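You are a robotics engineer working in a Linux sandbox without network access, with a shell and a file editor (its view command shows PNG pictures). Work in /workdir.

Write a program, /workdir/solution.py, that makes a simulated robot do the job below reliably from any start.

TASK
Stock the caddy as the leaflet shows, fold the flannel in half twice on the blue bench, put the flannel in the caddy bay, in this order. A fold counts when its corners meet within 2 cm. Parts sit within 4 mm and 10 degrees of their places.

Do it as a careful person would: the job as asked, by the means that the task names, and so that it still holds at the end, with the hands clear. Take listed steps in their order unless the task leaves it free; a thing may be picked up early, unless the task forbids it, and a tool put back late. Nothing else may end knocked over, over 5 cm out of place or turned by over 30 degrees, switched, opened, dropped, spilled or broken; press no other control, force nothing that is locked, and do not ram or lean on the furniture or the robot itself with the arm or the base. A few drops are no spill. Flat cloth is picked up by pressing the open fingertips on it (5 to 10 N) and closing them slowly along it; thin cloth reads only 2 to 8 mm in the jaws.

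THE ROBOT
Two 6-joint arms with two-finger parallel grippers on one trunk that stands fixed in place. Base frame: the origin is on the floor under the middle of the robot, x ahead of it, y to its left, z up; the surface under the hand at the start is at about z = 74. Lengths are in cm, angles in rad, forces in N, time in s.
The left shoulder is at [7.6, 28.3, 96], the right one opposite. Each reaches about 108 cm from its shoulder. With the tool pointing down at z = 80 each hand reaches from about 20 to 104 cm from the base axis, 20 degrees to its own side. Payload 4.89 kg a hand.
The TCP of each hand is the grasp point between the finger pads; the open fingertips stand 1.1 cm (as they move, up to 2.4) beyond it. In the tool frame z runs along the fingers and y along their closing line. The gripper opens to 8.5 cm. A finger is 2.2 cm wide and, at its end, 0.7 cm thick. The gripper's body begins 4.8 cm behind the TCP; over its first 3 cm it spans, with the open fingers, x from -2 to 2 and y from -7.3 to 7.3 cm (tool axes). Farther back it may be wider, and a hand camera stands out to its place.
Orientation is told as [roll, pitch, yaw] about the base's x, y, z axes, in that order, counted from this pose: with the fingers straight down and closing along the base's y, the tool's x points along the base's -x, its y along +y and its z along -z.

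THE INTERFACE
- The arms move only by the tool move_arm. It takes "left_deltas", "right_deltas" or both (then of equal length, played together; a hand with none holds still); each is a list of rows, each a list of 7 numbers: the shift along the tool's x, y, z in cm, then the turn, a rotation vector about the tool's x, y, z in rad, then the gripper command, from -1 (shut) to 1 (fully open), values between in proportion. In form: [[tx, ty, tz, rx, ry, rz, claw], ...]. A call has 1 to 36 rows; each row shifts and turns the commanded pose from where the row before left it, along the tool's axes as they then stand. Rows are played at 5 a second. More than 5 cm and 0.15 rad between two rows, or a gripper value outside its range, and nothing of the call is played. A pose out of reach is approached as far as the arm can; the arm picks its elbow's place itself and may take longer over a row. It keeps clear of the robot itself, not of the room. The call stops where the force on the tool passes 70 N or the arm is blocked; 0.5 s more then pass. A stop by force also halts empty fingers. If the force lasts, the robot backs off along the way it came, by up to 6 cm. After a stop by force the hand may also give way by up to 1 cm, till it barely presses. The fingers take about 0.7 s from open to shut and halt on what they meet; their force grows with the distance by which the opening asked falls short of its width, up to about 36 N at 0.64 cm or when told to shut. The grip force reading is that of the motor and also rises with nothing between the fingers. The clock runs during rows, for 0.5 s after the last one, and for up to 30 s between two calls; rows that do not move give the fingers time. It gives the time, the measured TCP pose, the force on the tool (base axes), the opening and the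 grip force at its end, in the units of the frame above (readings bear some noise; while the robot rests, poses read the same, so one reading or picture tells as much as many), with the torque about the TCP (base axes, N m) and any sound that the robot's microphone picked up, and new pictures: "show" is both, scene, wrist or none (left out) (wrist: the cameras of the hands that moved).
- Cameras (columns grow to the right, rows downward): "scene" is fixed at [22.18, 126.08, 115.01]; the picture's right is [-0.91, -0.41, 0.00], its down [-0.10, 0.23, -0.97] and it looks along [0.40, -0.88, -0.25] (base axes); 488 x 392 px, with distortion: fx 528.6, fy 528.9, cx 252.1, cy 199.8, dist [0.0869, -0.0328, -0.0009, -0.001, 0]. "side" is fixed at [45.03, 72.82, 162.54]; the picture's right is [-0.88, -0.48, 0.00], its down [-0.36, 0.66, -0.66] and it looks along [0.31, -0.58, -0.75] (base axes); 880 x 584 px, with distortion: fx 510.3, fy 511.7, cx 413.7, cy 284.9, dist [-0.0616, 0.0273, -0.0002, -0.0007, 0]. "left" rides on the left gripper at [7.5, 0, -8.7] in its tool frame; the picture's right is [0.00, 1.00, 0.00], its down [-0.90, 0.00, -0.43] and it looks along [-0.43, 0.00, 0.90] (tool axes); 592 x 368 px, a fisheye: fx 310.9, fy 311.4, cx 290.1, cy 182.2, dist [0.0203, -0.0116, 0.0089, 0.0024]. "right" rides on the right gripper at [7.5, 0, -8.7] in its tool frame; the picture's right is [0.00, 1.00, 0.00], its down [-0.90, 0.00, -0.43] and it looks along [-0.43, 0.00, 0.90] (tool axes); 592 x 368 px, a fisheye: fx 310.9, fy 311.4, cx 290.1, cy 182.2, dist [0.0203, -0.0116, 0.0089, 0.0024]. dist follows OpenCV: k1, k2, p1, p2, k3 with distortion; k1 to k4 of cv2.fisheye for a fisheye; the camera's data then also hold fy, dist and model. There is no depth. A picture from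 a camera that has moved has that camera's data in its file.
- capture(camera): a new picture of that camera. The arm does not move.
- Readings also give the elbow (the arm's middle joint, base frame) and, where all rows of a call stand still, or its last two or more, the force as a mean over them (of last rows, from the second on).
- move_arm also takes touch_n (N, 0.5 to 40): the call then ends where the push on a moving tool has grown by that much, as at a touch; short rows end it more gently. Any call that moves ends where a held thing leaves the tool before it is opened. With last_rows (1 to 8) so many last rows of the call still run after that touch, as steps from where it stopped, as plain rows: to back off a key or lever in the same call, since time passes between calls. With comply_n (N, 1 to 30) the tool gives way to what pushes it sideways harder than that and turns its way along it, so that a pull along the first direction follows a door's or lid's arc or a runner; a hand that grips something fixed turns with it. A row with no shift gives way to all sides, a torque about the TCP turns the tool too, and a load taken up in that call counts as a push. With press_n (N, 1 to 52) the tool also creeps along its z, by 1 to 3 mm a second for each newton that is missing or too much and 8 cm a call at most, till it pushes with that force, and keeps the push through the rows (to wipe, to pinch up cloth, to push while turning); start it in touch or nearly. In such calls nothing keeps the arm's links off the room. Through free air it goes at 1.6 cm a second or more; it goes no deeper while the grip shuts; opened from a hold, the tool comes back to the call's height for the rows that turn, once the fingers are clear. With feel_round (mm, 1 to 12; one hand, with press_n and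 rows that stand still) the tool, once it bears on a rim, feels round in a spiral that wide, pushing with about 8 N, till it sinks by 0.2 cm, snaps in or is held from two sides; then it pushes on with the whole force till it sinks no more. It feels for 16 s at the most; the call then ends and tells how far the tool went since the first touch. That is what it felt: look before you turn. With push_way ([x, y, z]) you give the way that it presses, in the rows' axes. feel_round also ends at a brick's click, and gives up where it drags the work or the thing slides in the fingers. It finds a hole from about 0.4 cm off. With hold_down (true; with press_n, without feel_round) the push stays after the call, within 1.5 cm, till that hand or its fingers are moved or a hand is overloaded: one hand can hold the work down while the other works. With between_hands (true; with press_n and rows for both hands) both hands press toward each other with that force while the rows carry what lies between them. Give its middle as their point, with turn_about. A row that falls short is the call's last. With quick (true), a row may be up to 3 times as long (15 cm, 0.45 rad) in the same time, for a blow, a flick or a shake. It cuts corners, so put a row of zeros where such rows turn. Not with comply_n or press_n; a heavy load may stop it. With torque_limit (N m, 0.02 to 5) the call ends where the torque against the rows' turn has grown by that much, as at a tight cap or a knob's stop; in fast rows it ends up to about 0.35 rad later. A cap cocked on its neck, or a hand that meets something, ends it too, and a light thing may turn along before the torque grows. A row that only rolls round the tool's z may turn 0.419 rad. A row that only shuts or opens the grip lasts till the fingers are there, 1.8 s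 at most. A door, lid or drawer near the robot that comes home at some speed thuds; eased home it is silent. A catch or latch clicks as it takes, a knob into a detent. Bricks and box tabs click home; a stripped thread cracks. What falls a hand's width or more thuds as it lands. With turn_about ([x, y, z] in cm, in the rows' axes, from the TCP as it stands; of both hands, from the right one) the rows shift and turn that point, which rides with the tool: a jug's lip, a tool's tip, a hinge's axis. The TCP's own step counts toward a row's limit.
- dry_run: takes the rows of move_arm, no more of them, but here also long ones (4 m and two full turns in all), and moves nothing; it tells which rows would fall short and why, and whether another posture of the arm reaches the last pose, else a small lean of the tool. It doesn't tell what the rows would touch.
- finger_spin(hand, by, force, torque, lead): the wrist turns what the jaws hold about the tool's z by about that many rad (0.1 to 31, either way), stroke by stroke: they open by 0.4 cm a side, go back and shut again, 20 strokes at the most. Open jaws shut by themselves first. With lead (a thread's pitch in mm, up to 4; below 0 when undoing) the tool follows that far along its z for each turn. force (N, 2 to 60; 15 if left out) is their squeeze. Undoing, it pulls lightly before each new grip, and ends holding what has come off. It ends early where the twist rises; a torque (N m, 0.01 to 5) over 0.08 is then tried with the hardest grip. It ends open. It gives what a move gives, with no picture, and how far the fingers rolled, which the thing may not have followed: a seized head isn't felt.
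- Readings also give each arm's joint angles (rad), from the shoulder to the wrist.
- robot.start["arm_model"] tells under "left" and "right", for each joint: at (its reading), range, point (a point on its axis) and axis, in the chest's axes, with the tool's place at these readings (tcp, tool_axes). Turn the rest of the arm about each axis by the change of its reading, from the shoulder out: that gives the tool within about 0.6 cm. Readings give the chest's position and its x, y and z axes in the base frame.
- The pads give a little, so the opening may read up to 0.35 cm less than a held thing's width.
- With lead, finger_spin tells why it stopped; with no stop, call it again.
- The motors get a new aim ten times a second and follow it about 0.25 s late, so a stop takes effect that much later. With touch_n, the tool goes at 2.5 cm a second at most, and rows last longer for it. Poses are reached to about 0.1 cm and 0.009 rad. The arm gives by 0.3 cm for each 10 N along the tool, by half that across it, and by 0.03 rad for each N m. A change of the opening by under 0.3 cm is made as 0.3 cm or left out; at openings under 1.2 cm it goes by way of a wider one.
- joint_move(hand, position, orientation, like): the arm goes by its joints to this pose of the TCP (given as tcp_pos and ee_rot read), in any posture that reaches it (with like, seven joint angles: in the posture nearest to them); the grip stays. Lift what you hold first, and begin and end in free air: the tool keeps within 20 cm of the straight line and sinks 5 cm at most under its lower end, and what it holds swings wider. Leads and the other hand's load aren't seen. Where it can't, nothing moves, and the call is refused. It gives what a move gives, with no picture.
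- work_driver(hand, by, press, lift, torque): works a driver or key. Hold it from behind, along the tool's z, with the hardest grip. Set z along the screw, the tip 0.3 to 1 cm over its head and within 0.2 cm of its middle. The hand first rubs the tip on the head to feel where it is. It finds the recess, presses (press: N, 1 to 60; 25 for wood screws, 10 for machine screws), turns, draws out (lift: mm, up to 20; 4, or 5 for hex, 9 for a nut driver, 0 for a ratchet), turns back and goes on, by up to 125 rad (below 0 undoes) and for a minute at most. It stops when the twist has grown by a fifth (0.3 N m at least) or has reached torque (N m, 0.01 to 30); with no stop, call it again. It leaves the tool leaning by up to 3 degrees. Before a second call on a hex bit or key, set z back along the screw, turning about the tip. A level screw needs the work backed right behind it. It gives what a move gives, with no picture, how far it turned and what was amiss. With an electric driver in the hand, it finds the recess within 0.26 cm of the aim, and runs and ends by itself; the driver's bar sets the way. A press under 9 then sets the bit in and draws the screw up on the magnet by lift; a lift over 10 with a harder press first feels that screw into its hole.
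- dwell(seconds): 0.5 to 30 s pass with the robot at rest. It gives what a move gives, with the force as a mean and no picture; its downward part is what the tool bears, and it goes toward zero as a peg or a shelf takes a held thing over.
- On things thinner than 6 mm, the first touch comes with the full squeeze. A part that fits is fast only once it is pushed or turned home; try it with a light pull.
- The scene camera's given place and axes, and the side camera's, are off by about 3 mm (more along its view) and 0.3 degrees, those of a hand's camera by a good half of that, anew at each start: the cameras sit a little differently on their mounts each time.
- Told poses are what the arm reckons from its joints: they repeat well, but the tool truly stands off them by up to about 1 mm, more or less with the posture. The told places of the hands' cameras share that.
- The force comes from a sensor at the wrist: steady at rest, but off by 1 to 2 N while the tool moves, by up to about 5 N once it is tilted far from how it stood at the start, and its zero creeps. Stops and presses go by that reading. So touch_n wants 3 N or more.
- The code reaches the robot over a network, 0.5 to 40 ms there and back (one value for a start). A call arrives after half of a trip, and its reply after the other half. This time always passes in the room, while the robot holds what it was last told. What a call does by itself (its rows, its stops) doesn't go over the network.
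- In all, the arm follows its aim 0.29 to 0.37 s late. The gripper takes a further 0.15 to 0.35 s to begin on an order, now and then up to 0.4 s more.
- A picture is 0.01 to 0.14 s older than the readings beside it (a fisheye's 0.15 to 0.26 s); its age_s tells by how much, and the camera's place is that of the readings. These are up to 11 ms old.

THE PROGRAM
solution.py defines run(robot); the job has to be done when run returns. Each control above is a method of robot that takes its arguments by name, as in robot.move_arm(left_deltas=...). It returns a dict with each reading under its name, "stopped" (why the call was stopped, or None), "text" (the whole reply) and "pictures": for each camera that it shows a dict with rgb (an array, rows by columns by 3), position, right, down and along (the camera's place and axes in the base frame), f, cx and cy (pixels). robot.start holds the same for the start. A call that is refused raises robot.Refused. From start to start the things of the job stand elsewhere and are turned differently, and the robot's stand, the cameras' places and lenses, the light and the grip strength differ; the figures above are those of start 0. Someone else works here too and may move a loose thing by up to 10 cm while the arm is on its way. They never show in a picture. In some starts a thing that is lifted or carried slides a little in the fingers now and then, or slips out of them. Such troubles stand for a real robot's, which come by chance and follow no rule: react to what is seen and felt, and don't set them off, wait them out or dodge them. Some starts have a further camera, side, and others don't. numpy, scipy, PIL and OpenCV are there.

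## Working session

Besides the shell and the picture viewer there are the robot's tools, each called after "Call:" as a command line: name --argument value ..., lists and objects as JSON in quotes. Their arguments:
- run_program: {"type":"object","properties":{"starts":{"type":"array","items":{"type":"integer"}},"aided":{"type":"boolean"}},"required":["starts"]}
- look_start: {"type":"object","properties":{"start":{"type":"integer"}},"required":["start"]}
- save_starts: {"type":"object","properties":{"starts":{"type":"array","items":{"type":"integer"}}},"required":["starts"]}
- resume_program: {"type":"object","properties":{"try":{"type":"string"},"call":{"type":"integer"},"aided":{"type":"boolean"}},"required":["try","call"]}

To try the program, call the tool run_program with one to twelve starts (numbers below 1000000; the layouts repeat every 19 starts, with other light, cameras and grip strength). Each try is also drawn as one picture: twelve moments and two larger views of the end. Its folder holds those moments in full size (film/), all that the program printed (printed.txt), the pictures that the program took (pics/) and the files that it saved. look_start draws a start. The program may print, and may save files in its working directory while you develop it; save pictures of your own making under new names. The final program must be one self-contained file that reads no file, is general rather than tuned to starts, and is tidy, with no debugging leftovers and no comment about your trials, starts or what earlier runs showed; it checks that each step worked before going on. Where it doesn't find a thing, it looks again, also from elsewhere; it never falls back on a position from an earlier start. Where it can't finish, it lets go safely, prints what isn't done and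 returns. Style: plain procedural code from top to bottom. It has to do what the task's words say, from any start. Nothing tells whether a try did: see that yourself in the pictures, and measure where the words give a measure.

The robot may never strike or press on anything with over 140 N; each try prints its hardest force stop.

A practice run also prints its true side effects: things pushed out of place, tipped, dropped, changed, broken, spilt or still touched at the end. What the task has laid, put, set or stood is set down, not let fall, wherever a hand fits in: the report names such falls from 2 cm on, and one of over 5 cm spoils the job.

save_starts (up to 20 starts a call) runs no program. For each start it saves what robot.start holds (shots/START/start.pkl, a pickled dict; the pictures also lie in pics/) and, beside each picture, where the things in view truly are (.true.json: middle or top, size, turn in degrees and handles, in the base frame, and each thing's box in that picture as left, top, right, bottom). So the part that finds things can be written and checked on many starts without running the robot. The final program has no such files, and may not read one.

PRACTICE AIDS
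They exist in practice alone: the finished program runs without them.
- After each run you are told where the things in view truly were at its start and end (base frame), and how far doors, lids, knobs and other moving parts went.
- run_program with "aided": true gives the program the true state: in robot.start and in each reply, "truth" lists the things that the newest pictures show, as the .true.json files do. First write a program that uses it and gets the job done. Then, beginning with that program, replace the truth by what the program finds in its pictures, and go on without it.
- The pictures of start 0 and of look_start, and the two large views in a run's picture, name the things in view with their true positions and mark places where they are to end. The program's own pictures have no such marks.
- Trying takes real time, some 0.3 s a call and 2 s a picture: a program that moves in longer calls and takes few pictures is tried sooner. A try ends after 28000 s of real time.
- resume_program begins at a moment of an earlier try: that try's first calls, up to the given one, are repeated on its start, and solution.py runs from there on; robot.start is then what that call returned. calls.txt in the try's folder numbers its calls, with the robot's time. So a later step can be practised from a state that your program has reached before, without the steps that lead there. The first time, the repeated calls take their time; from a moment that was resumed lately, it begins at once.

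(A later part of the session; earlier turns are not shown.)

```bash
cd /workdir; cat src/e_flannel.py src/f_handle.py
```

```text
# ---------------------------------------------------------------- seeing the flannel

SHORT_SIDE, LONG_SIDE = 29.1, 33.1
STRIDE = 0.1
INSET = 4.0


def flannel_mask(view):
    """The flannel's pixels beside the caddy and the block, whose wood looks like the flannel's sheen."""
    warm = view["colour"][..., 0] - view["colour"][..., 2]
    level = np.maximum(cv2.dilate(warm, disc(4)), 0.5 * np.exp(view["light"]))
    solid = (warm > 0.45 * level) | (view["red"] - view["blue"] > 0.9)
    orange = cv2.morphologyEx(coloured(view, "flannel").astype(np.uint8), cv2.MORPH_OPEN, disc(2)) > 0
    block = clouds_of("block", state["block"]["middle"], state["block"]["axes"])
    wood = hull_mask(view, caddy_clouds() + block, 2) | ((view["red"] < 0.45) & (view["light"] > 0.1))
    pale = cv2.morphologyEx(((view["red"] > 0.46) & (view["blue"] < -0.25) & ~wood).astype(np.uint8), cv2.MORPH_OPEN, disc(2))
    labels, count = ndimage.label(solid & (cv2.dilate(pale | orange, disc(5)) > 0) & view["seen"] & ~wood)
    votes = np.bincount(labels[orange & (view["red"] > 0.62)], minlength=count + 1) * (np.arange(count + 1) > 0)
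    return ndimage.binary_fill_holes(labels == votes.argmax()) & (votes.max() > 60)


def flannel_outline(views):
    """Evenly spaced points round the flannel, anticlockwise, and whether bare bench is seen beside each."""
    masks = [flannel_mask(view) for view in views]
    spots = np.vstack([on_level(view, np.argwhere(mask)[::9, ::-1], BENCH_Z) for view, mask in zip(views, masks)])
    if len(spots) < 30:
        raise Trouble("the flannel is not in sight")
    origin = np.median(spots, 0) - [35.0, 35.0, -0.1]
    cells = origin + STRIDE * np.stack([*np.mgrid[:700, :700], np.zeros((700, 700))], -1)
    cloth, bare = False, False
    for view, mask in zip(views, masks):
        pixels = project(view, cells)
        share = sample(cv2.GaussianBlur(mask.astype(np.float32), (0, 0), 0.7), pixels)
        blue = cv2.dilate(((view["red"] - view["blue"] < 0.25) & (view["light"] > -0.9) & view["seen"]).astype(np.uint8), disc(3))
        clear = cv2.erode(view["seen"].astype(np.uint8), disc(4), borderValue=0)
        cloth, bare = cloth | (share > 0.5), bare | ((share <= 0.5) & (sample(blue & clear, pixels) > 0.5))
    sheet = largest((cv2.morphologyEx(cloth.astype(np.uint8), cv2.MORPH_CLOSE, disc(10)) > 0) & ~bare).astype(np.uint8)
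    if sheet.sum() * STRIDE ** 2 < 10:
        raise Trouble("the flannel is not in sight")
    border = max(cv2.findContours(sheet, cv2.RETR_EXTERNAL, cv2.CHAIN_APPROX_NONE)[0], key=len)[:, 0]
    if cv2.contourArea(border, True) > 0:
        border = border[::-1]
    real = sample(cv2.dilate(bare.astype(np.uint8), disc(2)), border)
    points = origin[:2] + STRIDE * ndimage.gaussian_filter1d(border[:, ::-1].astype(float), 1.5, axis=0, mode="wrap")
    run = np.r_[0, np.cumsum(np.linalg.norm(np.diff(points, axis=0), axis=1))]
    even = np.arange(0, run[-1], STRIDE)
    return np.stack([np.interp(even, run, axis) for axis in points.T], 1), np.interp(even, run, real) > 0.99


def fit_line(points):
    """A point on the line, its direction from the first point to the last, and the scatter about it."""
    middle = points.mean(0)
    _, sizes, directions = np.linalg.svd(points - middle, full_matrices=False)
    return middle, directions[0] * np.sign(directions[0] @ (points[-1] - points[0])), sizes[1] / math.sqrt(len(points))


def straight_run(points, real, index, way, skip):
    """The line that the outline follows from `skip` points past the index on, and for how long."""
    cells = (index + way * np.arange(skip, 300)) % len(points)
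    line, length = fit_line(points[cells[:20]]), 20
    for end in range(25, len(cells), 5):
        longer = fit_line(points[cells[:end]])
        stray = abs((points[cells[end]] - longer[0]) @ across(longer[1]))
        if longer[2] > 0.06 + 0.0012 * end or stray > 0.25 + 0.003 * end or not real[cells[end]]:
            break
        line, length = longer if end <= 70 else line, end
    return (*line, (skip + length) * STRIDE, real[cells[:20]].mean())


def corner_at(points, real, index, skip):
    """The corner that two straight runs make round this point, or None."""
    first, out, rough, length, seen = straight_run(points, real, index, 1, skip)
    second, home, other_rough, other_length, other_seen = straight_run(points, real, index, -1, skip)
    angle = wrap(bearing(home) - bearing(out))
    if not 0.6 < angle < 2.3 or min(seen, other_seen) < 0.7 or not real[index]:
        return None
    apex = first + out * np.linalg.solve(np.array([out, -home]).T, second - first)[0]
    inward = unit(out + home)
    blunt = ((points[(index + np.arange(-20, 21)) % len(points)] - apex) @ inward).min()
    score = (0.1 * min(length, 8) + 0.1 * min(other_length, 8) - 2.0 * abs(angle - math.pi / 2)
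             - 0.6 * abs(blunt - 0.25) - 3.0 * (rough + other_rough) - 0.01 * (skip - 8))
    return {"apex": apex, "tip": apex + (blunt - 0.2) * inward, "inward": inward, "arms": (out, home),
            "lengths": (length, other_length), "angle": angle, "blunt": blunt, "score": score}


def find_corners(points, real):
    """Places where the outline looks like a corner of the sheet, the likeliest first."""
    back, ahead = points - np.roll(points, 25, 0), np.roll(points, -25, 0) - points
    turn = wrap(np.arctan2(ahead[:, 1], ahead[:, 0]) - np.arctan2(back[:, 1], back[:, 0]))
    corners = []
    for index in np.nonzero((turn == ndimage.maximum_filter1d(turn, 41, mode="wrap")) & (turn > 0.7))[0]:
        fits = [corner for corner in (corner_at(points, real, index, skip) for skip in (8, 22)) if corner]
        corners += sorted(fits, key=lambda corner: -corner["score"])[:1]
    return sorted(corners, key=lambda corner: -corner["score"])


def inward_ways(points):
    """The way into the cloth at each point of the outline."""
    along = np.roll(points, -10, 0) - np.roll(points, 10, 0)
    return along[:, ::-1] * [-1, 1] / (np.linalg.norm(along, axis=1, keepdims=True) + 1e-9)


def find_edges(points, real):
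    """Edges of the sheet that the outline follows from a corner on.

    Each has a spot (xy, way inward) beside the corner and one as far along as it shows, and how far these are from the corners.
    """
    inward = inward_ways(points)
    corners = [corner for corner in find_corners(points, real) if corner["score"] > -0.4 and abs(corner["angle"] - math.pi / 2) < 0.4]
    edges = []
    for corner, index in ((corner, index) for corner in corners for index in (0, 1)):
        arm = corner["arms"][index]
        normal = across(arm) * (1 - 2 * index)
        run, off = (points - corner["apex"]) @ arm, (points - corner["apex"]) @ normal
        follows = real & (np.abs(off) < 0.7 + 0.08 * run) & (inward @ normal > 0.85) & (run < LONG_SIDE + 1)
        steady = ndimage.uniform_filter1d(follows.astype(float), 25, mode="wrap") > 0.9
        if not (steady & (np.abs(run - INSET) < 1.0)).any():
            continue
        covered = np.histogram(run[follows], np.arange(0.0, LONG_SIDE + 2))[0] > 4
        shown = max((np.arange(1, len(covered) + 1) * covered)[np.cumsum(covered) > 0.75 * np.arange(len(covered))], default=0)
        gaps = [(other, other["apex"] - corner["apex"]) for other in corners]
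        ends = [other for other, gap in gaps if SHORT_SIDE - 2.5 < np.linalg.norm(gap) < min(LONG_SIDE + 1, shown + INSET)
                and min(unit(gap) @ arm, -unit(gap) @ other["arms"][1 - index]) > 0.97]
        aims = [corner["apex"] + INSET * arm, corner["apex"] + min(shown - 1.3, max(SHORT_SIDE - INSET, shown - INSET + 0.5)) * arm]
        if ends:
            aims[1] = ends[0]["apex"] + INSET * ends[0]["arms"][1 - index]
        picks = [np.argmin(np.linalg.norm(points - aim, axis=1) + 100 * ~steady) for aim in aims]
        insets = [np.linalg.norm(points[pick] - end["apex"]) for pick, end in zip(picks, [corner] + ends)]
        whole = len(insets) == 2 and max(insets) < INSET + 1.5
        edges.append({"spots": [(points[pick], unit(inward[pick] + normal)) for pick in picks], "insets": insets, "whole": whole,
                      "span": np.linalg.norm(points[picks[0]] - points[picks[1]]),
                      "score": min(end["score"] for end in [corner] + (ends[:1] if whole else []))})
    return edges


def note_room(views):
    """Maps the things on the bench other than the flannel."""
    cloth = np.any([to_map(view, flannel_mask(view)) > 0.5 for view in views], 0)
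    free = bare_bench(views) | (cv2.dilate(cloth.astype(np.uint8), disc(2)) > 0)
    sightings = np.sum([to_map(view, cv2.erode(view["seen"].astype(np.uint8), disc(3), borderValue=0)) > 0.5 for view in views], 0)
    state["free"] = free | (state.get("free", sightings == 0) & (sightings < 2))
    note_things(state["free"])


def find_flannel():
    views = survey()
    note_room(views)
    state["flannel"] = flannel_outline(views)[0].mean(0)


def find_front():
    """Looks down on the bench's near edge. Keeps a point on it and the angle from there onto the bench."""
    x = MAP_XY[state["top"]][:, 0].min() + 4.0
    travel({hand: route(hand, *camera_pose([x, 16.0 * SIDE[hand], BENCH_Z + 36.0], 0.0, -0.25 * AHEAD), BENCH_Z + 16, OPEN) for hand in HANDS},
           step=4.8, rest=2)
    points = np.zeros((0, 2))
    for view in map(look, HANDS):
        blue, other = (to_map(view, mask) > 0.5 for mask in (view["bench"], view["seen"] & ~view["bench"] & ~flannel_mask(view)))
        step = blue[4:] & blue[2:-2] & other[1:-3] & other[:-4] & (np.abs(state["inside"][2:-2]) < 2.5)
        points = np.vstack([points, MAP_XY[2:-2][step] - CELL / 2 * AHEAD])
    points = points[(np.abs(points[:, 1]) < 40) & (points[:, 0] < x + 1)]
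    if len(points) < 80:
        raise Trouble("the bench's near edge is not in sight")
    offset, slope = least_squares(lambda line: line[0] + line[1] * points[:, 1] - points[:, 0], [np.median(points[:, 0]), 0.0],
                                  loss="cauchy", f_scale=0.2).x
    state["front"] = offset * AHEAD, -math.atan(slope)
    log("front", len(points), state["front"])  #DEV


def overhang(xy):
    """How far this place is beyond the bench's near edge."""
    point, angle = state["front"]
    return (point - xy) @ heading(angle)


def watching_pose(hand, xy, distance):
    """A pose that has this place in the middle of the picture's free part."""
    for lean in np.arange(0.0, 1.0, 0.05):
        axes = tool_axes(0.0, lean * outward(hand, xy))
        position = at_height(xy, BENCH_Z) - distance * axes @ unit([-0.3, 0.0, 1.0]) - axes @ CAMERA_AT
        if spare_reach(hand, position, axes) > 1.5:
            return position, axes
    raise Trouble("a place on the bench is out of reach")


def overview():
    """The flannel's outline as both hands see it from above."""
    for _ in range(3):
        xy = state["flannel"]
        goals = {hand: watching_pose(hand, [xy[0], np.clip(xy[1] + 11 * SIDE[hand], *sorted((-10 * SIDE[hand], 50 * SIDE[hand])))], 45.0)
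                 for hand in HANDS}
        travel({hand: [(*goals[hand], OPEN)] for hand in HANDS}, step=4.8, rest=2)
        views = [look(hand) for hand in HANDS]
        try:
            points, real = flannel_outline(views)
        except Trouble:
            views = survey()
            points, real = flannel_outline(views)
        state["flannel"] = (points.min(0) + points.max(0)) / 2
        if np.linalg.norm(state["flannel"] - xy) < 7:
            break
    note_room(views)
    ft("overview")  #DEV
    return points, real
# ---------------------------------------------------------------- handling the flannel

TIP = 2.4
NIP = 3.6
LIP = 0.75
LAYER = 0.11


def tip_of(hand):
    return place_of(hand) + TIP * axes_of(hand)[:, 2]


def holds(hand):
    return state["asked"][hand] == 0 and opening(hand) > 0.045


def standing(xy, height, yaw, lean):
    axes = tool_axes(yaw, lean)
    return at_height(xy, BENCH_Z + height) - TIP * axes[:, 2], axes


def tip_pose(hand, xy, height, yaw, tilt):
    """The pose that has the fingertips there, tilted as asked, and leaning outward no more than the arm needs; or None."""
    away = outward(hand, xy)
    plane = bearing(away) + 0.17 * SIDE[hand]
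    yaw = min(max(yaw, plane - 2.55, -3.0), plane + 2.55, 3.0)
    for lean in np.arange(0.0, 1.4, 0.03):
        if lean and np.linalg.norm(tilt + lean * away) > max(min(0.62 + 0.03 * height, 1.1), np.linalg.norm(tilt)):
            break
        pose = standing(xy, height, yaw, tilt + lean * away)
        if spare_reach(hand, *pose) > 1.5:
            return pose
    return None


def tip_poses(points, slack=20):
    """Poses for (xy, height, yaw, tilt) of one hand or both.

    Two hands lean apart as far as they must to keep clear. What is out of reach is drawn nearer as a whole, by `slack` at most.
    """
    middle = np.mean([point[0][:2] for point in points.values()], 0)
    for short in range(slack + 1):
        for apart in np.arange(0.0, 0.65, 0.05):
            poses = {hand: tip_pose(hand, xy[:2] - short * unit(middle), height, yaw, tilt + apart * unit(middle - xy[:2]))
                     for hand, (xy, height, yaw, tilt) in points.items()}
            if not all(poses.values()):
                break
            if len(poses) == 1 or gap_between(*(arm_balls(hand, *pose) for hand, pose in poses.items())) > 1.5:
                if short: log("SHORT", short, points)  #DEV
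                return poses
    raise Trouble("the hands cannot reach that far")


def guide(ways, **options):
    """Takes the fingertips through lists of (xy, height over the bench, yaw, tilt)."""
    stages = [tip_poses(dict(zip(ways, points))) for points in zip(*ways.values())]
    return travel({hand: [stage[hand] for stage in stages] for hand in ways}, **options)


def carry(ways, step=2.5, rest=1):
    """Guides the fingertips, and checks that the flannel came along."""
    arrived = guide(ways, step=step, rest=rest)
    if not all(holds(hand) for hand in ways):
        raise Trouble("the flannel slipped out of the fingers")
    if not arrived:
        raise Trouble("an arm was stopped while it carried the flannel")


def pinch_choices(hand, xy, inward, yaw_wish, turns, slope):
    """(cost, pose) for the ways to stand both fingertips round this place, closing along `inward` but for a turn."""
    choices = []
    for turn in turns:
        for flip in (-math.pi / 2, math.pi / 2):
            yaw = wrap(bearing(inward) + flip + turn)
            for lean in np.arange(-0.56, 0.57, 0.07):
                position, axes = standing(xy, 0.0, yaw, lean * heading(yaw) + slope * inward)
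                if abs(yaw) < 2.9 and abs(yaw - yaw_wish) < 3.7 and spare_reach(hand, position + 3 * UP, axes) > 0.7:
                    choices.append((abs(turn) + abs(lean) + 2 * lean ** 2 + 0.1 * abs(yaw - yaw_wish), (position, axes)))
    return sorted(choices, key=lambda choice: choice[0])


def plan_pinch(spots, yaw_wishes, nip=NIP, layers=1, turns=(0.0,)):
    """The cheapest way to pinch the flannel's edge at (xy, way inward) with one hand or both, as (cost, poses).

    One fingertip comes down on the bench just outside the edge, the other on the cloth.
    """
    tips = np.array([xy - LIP * inward for xy, inward in spots.values()])
    room = np.minimum(map_value(state["room"], tips), 3.0 * map_value(state["inside"], tips))
    crowding = 0.4 * np.maximum(5.0 - room, 0).sum() if room.min() > 1.2 else math.inf
    choices = {hand: pinch_choices(hand, xy + (nip / 2 - LIP) * inward, inward, yaw_wishes[hand], turns, layers * LAYER / nip)[:40]
               for hand, (xy, inward) in spots.items()}
    if len(spots) == 1:
        return next(((cost + crowding, {hand: pose}) for hand in spots for cost, pose in choices[hand]), (math.inf, None))
    left, right = ([(cost, pose, arm_balls(hand, *pose)) for cost, pose in choices[hand]] for hand in HANDS)
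    for first, second in sorted(((first, second) for first in left for second in right), key=lambda pair: pair[0][0] + pair[1][0]):
        if gap_between(first[2], second[2]) > 1.5:
            return first[0] + second[0] + crowding, {"left": first[1], "right": second[1]}
    return math.inf, None


def pinch(poses, width, press):
    """Presses the open fingertips on the cloth and closes them slowly. Gives the hands that caught none of it."""
    for hand, (position, axes) in poses.items():
        move(hand, position - 0.6 * UP, axes, step=0.3, touch_n=3.0)
    hs = {h: round(place_of(h)[2] - poses[h][0][2], 2) for h in poses}  #DEV
    widths = [width, width, *np.arange(width, 0.8, -0.35), 0.0, 0.0]
    play({hand: [(*state["pose"][hand], opened) for opened in widths] for hand in poses}, press_n=press)
    for h in poses: log("PINCH", h, tip_of(h)[:2], width, "h", hs[h], "w", opening(h), state["reply"][h + "_grip_force"], "ypl", np.r_[yaw_and_lean(axes_of(h))])  #DEV
    return [hand for hand in poses if not holds(hand)]


def come_over(poses, width, height):
    """Brings the open hands, each from its own side, to `height` above these poses."""
    aside = 7.0 * (len(poses) - 1) * np.array([0, 1, 0])
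    first = tip_poses({hand: (position + TIP * axes[:, 2] + SIDE[hand] * aside, height + 7.0, *yaw_and_lean(axes))
                       for hand, (position, axes) in poses.items()})
    if not travel({hand: [(*first[hand], width), (position + height * UP, axes)] for hand, (position, axes) in poses.items()}, step=3.5, rest=2):
        raise Trouble("an arm was stopped on its way to the flannel")


def edge_shift(hand, xy, inward):
    """Looks how far inward of this place the flannel's edge really is."""
    points, real = flannel_outline([look(hand)])
    depth, aside = (points - xy) @ inward, (points - xy) @ across(inward)
    near = real & (np.abs(depth) < 2.0) & (np.abs(aside) < 1.2)
    if near.sum() < 8:
        raise Trouble("the flannel is not where it was")
    log("edge shift", hand, depth[near].min().round(2), np.median(depth[near]).round(2))  #DEV
    return np.percentile(depth[near], 20)


def take(spots, poses, nip=NIP, press=7.0):
    """Pinches the flannel's edge with each of these hands, a second time harder where the first catches nothing."""
    if poses is None:
        raise Trouble("the flannel is out of reach")
    state.update({("inward", hand): bearing(inward) for hand, (_, inward) in spots.items()})
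    come_over(poses, nip, 6.5)
    poses = {hand: (position + at_height(edge_shift(hand, *spots[hand]) * spots[hand][1], 0.0), axes) for hand, (position, axes) in poses.items()}
    travel({hand: [(position + 2.5 * UP,)] for hand, (position, _) in poses.items()}, step=1.5)
    missed = pinch(poses, nip, press)
    if missed:
        travel({hand: [(place_of(hand) + 1.5 * UP,), (None, None, nip + 1.0)] for hand in missed}, step=1.5, rest=2)
        missed = pinch({hand: poses[hand] for hand in missed}, nip + 1.0, press + 3.0)
    if missed:
        raise Trouble("the fingers did not catch the flannel")


def withdraw(*hands):
    """Draws the fingers back along their length, then up and apart."""
    travel({hand: [(place_of(hand) - 3.0 * axes_of(hand)[:, 2] + UP,)] for hand in hands}, step=1.8)
    aside = 6.0 * (len(hands) - 1)
    guide({hand: [(tip_of(hand)[:2] + aside * SIDE[hand] * LEFT, 13.0, yaw_of(hand), 0.0)] for hand in hands}, step=2.5)


def release(*hands):
    travel({hand: [(None, None, 1.4), (place_of(hand) + 0.4 * UP, None, 2.8)] for hand in hands}, rest=3)
    withdraw(*hands)


def strip(way, runs, half_widths):
    """Points that cover a shape which lies along `way` and has these half widths."""
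    return np.array([run * way + side * across(way) for run in np.linspace(runs[0], runs[-1], 2 + int((runs[-1] - runs[0]) / 2))
                     for side in np.linspace(-1, 1, 11) * np.interp(run, runs, half_widths)])


def hold_of(hands, xy, angle):
    """How the hands hold an edge whose middle is at xy and whose cloth lies toward `angle`: (offset aside, yaw against it)."""
    return {hand: ((tip_of(hand)[:2] - xy) @ across(heading(angle)), yaw_of(hand) - angle) for hand in hands}


def held_at(hold, xy, height, angle, tilt):
    """Where the fingertips are with the held edge's middle at xy, the cloth toward `angle` and the tips tilted that way."""
    return {hand: (xy + aside * across(heading(angle)), height, angle + yaw, tilt * heading(angle)) for hand, (aside, yaw) in hold.items()}


def strain(hold, stages):
    """How far the hands must lean from the tilt asked, and how near they come to things, at the worst of these stages."""
    worst = 0.0
    for stage in stages:
        points = held_at(hold, *stage)
        try:
            poses = tip_poses(points, slack=0)
        except Trouble:
            return math.inf
        for hand, pose in poses.items():
            lean = np.linalg.norm(yaw_and_lean(pose[1])[1] - points[hand][3])
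            worst = max(worst, lean / (1.0 + 0.1 * stage[1]) + 0.5 * overlap(arm_balls(hand, *pose), 3.0))
    return worst


def swing(hold, stages, **options):
    """Carries the held edge through stages of (xy of its middle, height, angle of the way into the cloth, tilt)."""
    points = [held_at(hold, *stage) for stage in stages]
    carry({hand: [point[hand] for point in points] for hand in hold}, **options)
    state.update({("inward", hand): stages[-1][2] for hand in hold})


def hang(hold, start, angle, goal, new_angle, height, tilt=0.0):
    """Lifts the held edge until the cloth hangs free, turns it and brings it to `goal`."""
    peeled = start + 0.3 * min(height, 22.0) * heading(angle)
    stages = [(start + 1.5 * heading(angle), 5.0, angle, 0.0), (peeled, min(height, 22.0), angle, 0.0)]
    stages += [(peeled + share * (goal - peeled), height + 2.0, angle + share * (new_angle - angle), share * tilt) for share in (0.25, 0.5, 0.75, 1.0)]
    swing(hold, stages + [(goal, height, new_angle, tilt)], rest=4)
    ft("hang", True)  #DEV


def best_place(options, shape, stages, margin):
    """Where to lay down what hangs from the hands: near the bench's middle, `margin` clear of things and within easy reach.

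    The options are (merit, hold, angle now, angle in which the cloth is to trail), the shape is a strip's runs, half widths and
    offset to the first hand's side, and the stages are (run, height, tilt). Gives the hands' end and the best option.
    """
    places = MAP_XY[::4, ::4].reshape(-1, 2)
    places = places[map_value(state["inside"], places, -9.0) > 0]
    home = state["front"][0] + 15.0 * AHEAD
    plans = [(-math.inf, None, None)]
    for option in options:
        merit, hold, _, angle = option
        way = heading(angle)
        footprint = strip(way, *shape[:2]) + shape[2] * np.sign(next(iter(hold.values()))[0]) * across(way)
        room = map_value(state["room"], places[:, None] + footprint, 9.0).min(1)
        inside = map_value(state["inside"], places[:, None] + footprint, -9.0).min(1)
        scores = merit + np.minimum(room, margin) + 2 * np.minimum(inside, 2.0) - 0.1 * np.linalg.norm(places + footprint.mean(0) - home, axis=1)
        for _ in range(25):
            score, end = scores.max(), places[scores.argmax()]
            if score < max(plan[0] for plan in plans):
                break
            plans.append((score - 4.0 * strain(hold, [(end + run * way, height, angle, tilt) for run, height, tilt in stages]), end, option))
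            plans[-1] += (room[scores.argmax()], inside[scores.argmax()], (score - plans[-1][0]) / 4)  #DEV
            scores[np.linalg.norm(places - end, axis=1) < 3.0] = -math.inf
    plan = max(plans, key=lambda plan: plan[0])
    if plan[1] is None:
        raise Trouble("there is no place in reach to lay the flannel")
    log("place", plan[1], "angle %.2f room %.1f inside %.1f strain %.2f" % (plan[2][3], *plan[3:]), len(plans)); plan = plan[:3]  #DEV
    return plan[1:]


def lay_down(start, options, shape, margin, tilt):
    """Hangs the flannel from the hands and drags it down onto the bench at the best place. Gives the way that it trails."""
    free = shape[0][-1]
    stages = [(free + 5.5, free + 5.0, 0.0), (0.55 * free + 4.0, 0.55 * free, tilt / 3), (3.0, 2.2, tilt), (0.0, 1.2, tilt)]
    end, (_, hold, angle, new_angle) = best_place(options, shape, stages, margin)
    way = heading(new_angle)
    state["flannel"] = end + free / 2 * way
    hang(hold, start, angle, end + stages[0][0] * way, new_angle, free + 3.0)
    swing(hold, [(end + run * way, height, new_angle, tilt) for run, height, tilt in stages[1:]], step=0.8 + free / 22)
    return way
```

```bash
cd /workdir; cat src/g_spread.py src/i_main.py
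```

```text
# ---------------------------------------------------------------- spreading the flannel

def plan_pair(pair, nip=NIP, layers=1, turns=(0.0,)):
    """The cheapest way for both hands to take these two spots and then stand side by side, as (cost, spots, poses)."""
    options = [(math.inf, None, None)]
    for first, second in (pair, pair[::-1]):
        turn = wrap(bearing(first[0] - second[0]) - math.pi / 2)
        if abs(turn) < 1.8:
            spots = {"left": first, "right": second}
            cost, poses = plan_pinch(spots, {hand: turn - SIDE[hand] * math.pi / 2 for hand in HANDS}, nip, layers, turns)
            options.append((cost + 0.3 * abs(turn), spots, poses))
    return min(options, key=lambda option: option[0])


def pair_hold(inward=None):
    """The middle between the hands, the angle from there into the cloth, and how they hold it.

    Without `inward` the hands hold one edge, and each is to turn its bit of it square to the line between them.
    """
    gap = (tip_of("left") - tip_of("right"))[:2]
    ways = {hand: heading(state["inward", hand]) for hand in HANDS}
    middle = tip_of("right")[:2] + gap / 2
    angle = bearing(across(gap) * np.sign(across(gap) @ (sum(ways.values()) if inward is None else inward)))
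    hold = hold_of(HANDS, middle, angle)
    if inward is None:
        hold = {hand: (aside, yaw - wrap(bearing(ways[hand]) - angle)) for hand, (aside, yaw) in hold.items()}
    return middle, angle, hold


def lay_out(shape, tilt, inward=None):
    """Lays down the flannel that both hands hold, flat as far as this hold allows, and lets go."""
    middle, angle, hold = pair_hold(inward)
    square = angle + wrap(bearing(np.sign(hold["left"][0]) * heading(state["front"][1])) - angle)
    lay_down(middle, [(-2.5 * abs(slant), hold, angle, square + slant) for slant in (0.0, -0.25, 0.25, -0.5, 0.5)], shape, 5.0, tilt)
    state["held line"] = [tip_of(hand)[:2] for hand in HANDS]
    rel("laid", HANDS)  #DEV
    release(*HANDS)


def lay_sheet(offset=0.0):
    """Lays out the flannel that hangs by one edge, with its middle `offset` toward the left hand."""
    lay_out(((-2.0, LONG_SIDE - 2.0), (LONG_SIDE / 2,) * 2, offset), 0.5)


def draw_out(hand):
    """Drags the flannel that one hand holds down toward that hand's side. Gives the way that it trails."""
    start, angle = tip_of(hand)[:2], state["inward", hand]
    hold = hold_of([hand], start, angle)
    twist = hold[hand][1]
    options = [(slant, hold, angle, wrap(math.pi + SIDE[hand] * slant + twist) - twist) for slant in (1.6, 1.3, 1.0, 0.7)]
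    return lay_down(start, options, ((0.0, 24.0, 38.5), (3.0, 9.0, 5.0), 0.0), 4.0, 0.2)


def plan_single(hands, points, real, aims):
    """The best pinch on the outline near one of the (aim, merit) and clear of all corners, as (spots, poses)."""
    inward, tips = inward_ways(points), [corner["tip"] for corner in find_corners(points, real)] + [np.zeros(2)]
    usable = ndimage.minimum_filter1d(real, 21, mode="wrap") & (np.linalg.norm(points[:, None] - tips, axis=-1).min(1) > INSET)
    worth = np.max([merit - 0.5 * np.linalg.norm(points - aim, axis=1) for aim, merit in aims], 0)
    options = [(-math.inf, None, None)]
    for index in sorted(np.nonzero(usable)[0][::10], key=lambda index: -worth[index]):
        for hand in hands if worth[index] > max(option[0] for option in options) else ():
            spots = {hand: (points[index], inward[index])}
            cost, poses = plan_pinch(spots, {hand: 0.0}, turns=(0.0, -0.3, 0.3, -0.6, 0.6))
            options.append((worth[index] - cost - 0.02 * abs(points[index][1] - 30 * SIDE[hand]), spots, poses))
    return max(options, key=lambda option: option[0])[1:]


def beside_corners(points, real, near=None):
    """(aim, merit) on the edges that leave the outline's corners, the farther from the tip the better."""
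    return [(corner["apex"] + np.clip(length - 2.0, INSET, 8.0) * arm, corner["score"] + 0.15 * min(length, 10.0))
            for corner in find_corners(points, real) if near is None or np.linalg.norm(corner["tip"] - near) < 4.0
            for arm, length in zip(corner["arms"], corner["lengths"])]


def open_out(points, real):
    """Draws the flannel out long, takes its far end with the other hand and lays it down with one fold, so that edges show."""
    spots, poses = plan_single(HANDS, points, real, beside_corners(points, real) + [(points[points[:, 0].argmin()], -2.0)])
    for least in (33.0, 30.0, 25.0):
        if spots is None:
            raise Trouble("no edge of the flannel is in reach")
        hand, = spots
        park(OTHER[hand])
        take(spots, poses)
        way, held = draw_out(hand), tip_of(hand)[:2]
        travel({OTHER[hand]: [(*watching_pose(OTHER[hand], held + 30.0 * way, 32.0), OPEN)]}, step=4.8, rest=2)
        points, real = flannel_outline([look(OTHER[hand])])
        farthest = points[((points - held) @ way).argmax()]
        spots, poses = plan_single([OTHER[hand]], points, real, beside_corners(points, real, farthest) + [(farthest, -2.0)])
        log("KITE", round(np.linalg.norm(farthest - held), 1), farthest, spots); ft("kite")  #DEV
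        if spots and np.linalg.norm(farthest - held) > least and gap_between(
                arm_balls(hand, *state["pose"][hand]), arm_balls(OTHER[hand], *poses[OTHER[hand]])) > 3.0:
            take(spots, poses)
            lay_out(((-2.0, 4.0, 26.0), (21.0, 20.0, 6.0), 0.0), 0.05, -AHEAD)
            return
        release(hand)


def was_held(edge):
    """Whether this is the line by which the flannel was last laid out."""
    if "held line" not in state:
        return False
    first, second = state["held line"]
    return all(abs((xy - first) @ across(unit(second - first))) < 4.0 for xy, _ in edge["spots"])


def choose_edge(points, real):
    """The edge that is most worth taking with both hands, with its spots and poses, or None."""
    options = []
    for edge in sorted(find_edges(points, real), key=lambda edge: -edge["span"])[:8]:
        if edge["span"] > 10.0 and not was_held(edge):
            cost, spots, poses = plan_pair(edge["spots"], turns=(0.0, -0.35, 0.35))
            log("edge", [spot[0] for spot in edge["spots"]], round(edge["span"], 1), edge["whole"], round(edge["score"], 1), round(cost, 1))  #DEV
            if poses:
                merit = min(edge["span"], 21.0) + 8.0 * edge["whole"] + 3.0 * edge["score"] + spots["left"][1] @ AHEAD
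                options.append((merit - 2.0 * cost, edge, spots, poses))
    return max(options, key=lambda option: option[0])[1:] if options else None


def spread(points, real, afresh):
    """One step toward a flat sheet: lays the flannel out by the best edge that shows, else or `afresh` by two far ends."""
    choice = None if afresh else choose_edge(points, real)
    log("SPREAD", choice and (round(choice[0]["span"], 1), choice[0]["whole"], np.round(choice[0]["insets"], 1)))  #DEV
    if choice is None:
        open_out(points, real)
        return
    edge, spots, poses = choice
    take(spots, poses)
    beyond = 0.0 if edge["whole"] else (SHORT_SIDE + LONG_SIDE) / 4 - INSET - edge["span"] / 2
    lay_sheet(beyond if spots["right"] is edge["spots"][0] else -beyond)


def lower_flannel():
    """After a mishap: lays down what the hands still hold, and takes them up."""
    holding = [hand for hand in HANDS if holds(hand)]
    empty = [hand for hand in HANDS if hand not in holding]
    if empty:
        travel({hand: [(None, None, max(state["asked"][hand], 3.0))] for hand in empty}, rest=2)
        travel({hand: [(place_of(hand) - 4.0 * axes_of(hand)[:, 2] + 4.0 * UP,)] for hand in empty}, step=2.0)
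        park(*empty)
    try:
        if len(holding) == 2:
            lay_sheet()
        elif holding:
            draw_out(*holding)
            release(*holding)
    except Trouble:
        travel({hand: [(at_height(place_of(hand), BENCH_Z + 6.0),)] for hand in holding}, step=2.0, touch_n=8.0)
        release(*holding)


# ---------------------------------------------------------------- the job

def overhangs(box):
    return all(OVERHANG - 1.1 < overhang(corner_of(box, signs)) < OVERHANG + 0.8 for signs in CORNERS[:2])


def fold_and_stow():
    """Looks at the flannel, does the next step that its state calls for, and so on until it lies folded in the bay."""
    folds, ironed, open_way = 0, 0, np.zeros(2)
    widest, stale, retries = 0.0, 0, 0
    mishaps, fallen = 0, False
    if "loop" in state: folds, ironed, open_way, widest, stale, retries = state["loop"]  #DEV
    for _ in range(state.get("rounds", 60)):
        try:
            if fallen:
                fetch_back()
            fallen = True
            points, real = overview()
            fallen = False
            state["loop"] = folds, ironed, open_way, widest, stale, retries; keep("round")  #DEV
            share = cv2.contourArea(points.astype(np.float32)) / (SHORT_SIDE * LONG_SIDE)
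            log("ROUND", _, "folds", folds, "share", round(share, 2), "stale", stale)  #DEV
            box = neat_box(points, folds, 1.6 if ironed else 1.0)
            corners = [] if box is None else free_corners(points, box, open_way)
            blunt = [corner for corner in corners if corner[2] > 1.0 + 0.3 * retries]
            if ironed < 2 and (blunt if ironed else corners) and max(corner[2] for corner in corners) < 3.3:
                ironed += 1
                iron_corners(corners if ironed == 1 else blunt)
                continue
            if box is None or (blunt and folds == 0):
                turn = None
            elif folds == 2:
                box = max(turned(box), key=lambda box: heading(box[2] + 0.75 * math.pi) @ open_way)
                if abs(box[2] - state["front"][1] - math.pi / 4) < 0.3 and abs(overhang(corner_of(box, CORNERS[0])) - CORNER_OVERHANG) < 1.0:
                    fallen = True
                    put_in_bay(points, box)
                    centre_in_bay()
                    return
                turn = berth_corner(box)
            elif overhangs(box) and box[3] > 0.8 * box[4]:
                flip(points, box)
                folds, ironed, open_way = folds + 1, 0, open_way + heading(box[2])
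                continue
            else:
                turn = berth_side(box, folds)
            if turn is not None:
                open_way = open_way @ frame(turn)
                continue
            stale = 0 if share > widest + 0.06 else stale + 1
            afresh = folds > 0 or share < 0.35 or stale > 2
            widest = 0.0 if afresh else max(widest, share)
            retries += share > 0.9
            folds, ironed, open_way = 0, 0, np.zeros(2)
            spread(points, real, afresh)
        except Trouble as trouble:
            log("TROUBLE", trouble); ft("trouble", True)  #DEV
            lower_flannel()
            mishaps += 1
            if mishaps > 20:
                raise
    raise Trouble("the flannel is not folded")


def run(robot):
    begin(robot)
    undone = ["stock the caddy", "fold the flannel and put it in the bay"]
    try:
        stock_caddy()
        undone.pop(0)
        home = state["block"]
        undone.append("put the daubers' block back")
        clear_block()
        find_flannel()
        find_front()
        fold_and_stow()
        undone.pop(0)
        shift_block(home["middle"][:2], home["yaw"])
    except (Trouble, robot.Refused) as trouble:
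        print(f"Stopped: {trouble}. Not done: {'; '.join(undone)}.")
        log("GAVEUP", trouble)  #DEV
    park(*HANDS)
    ft("END", True)  #DEV
```

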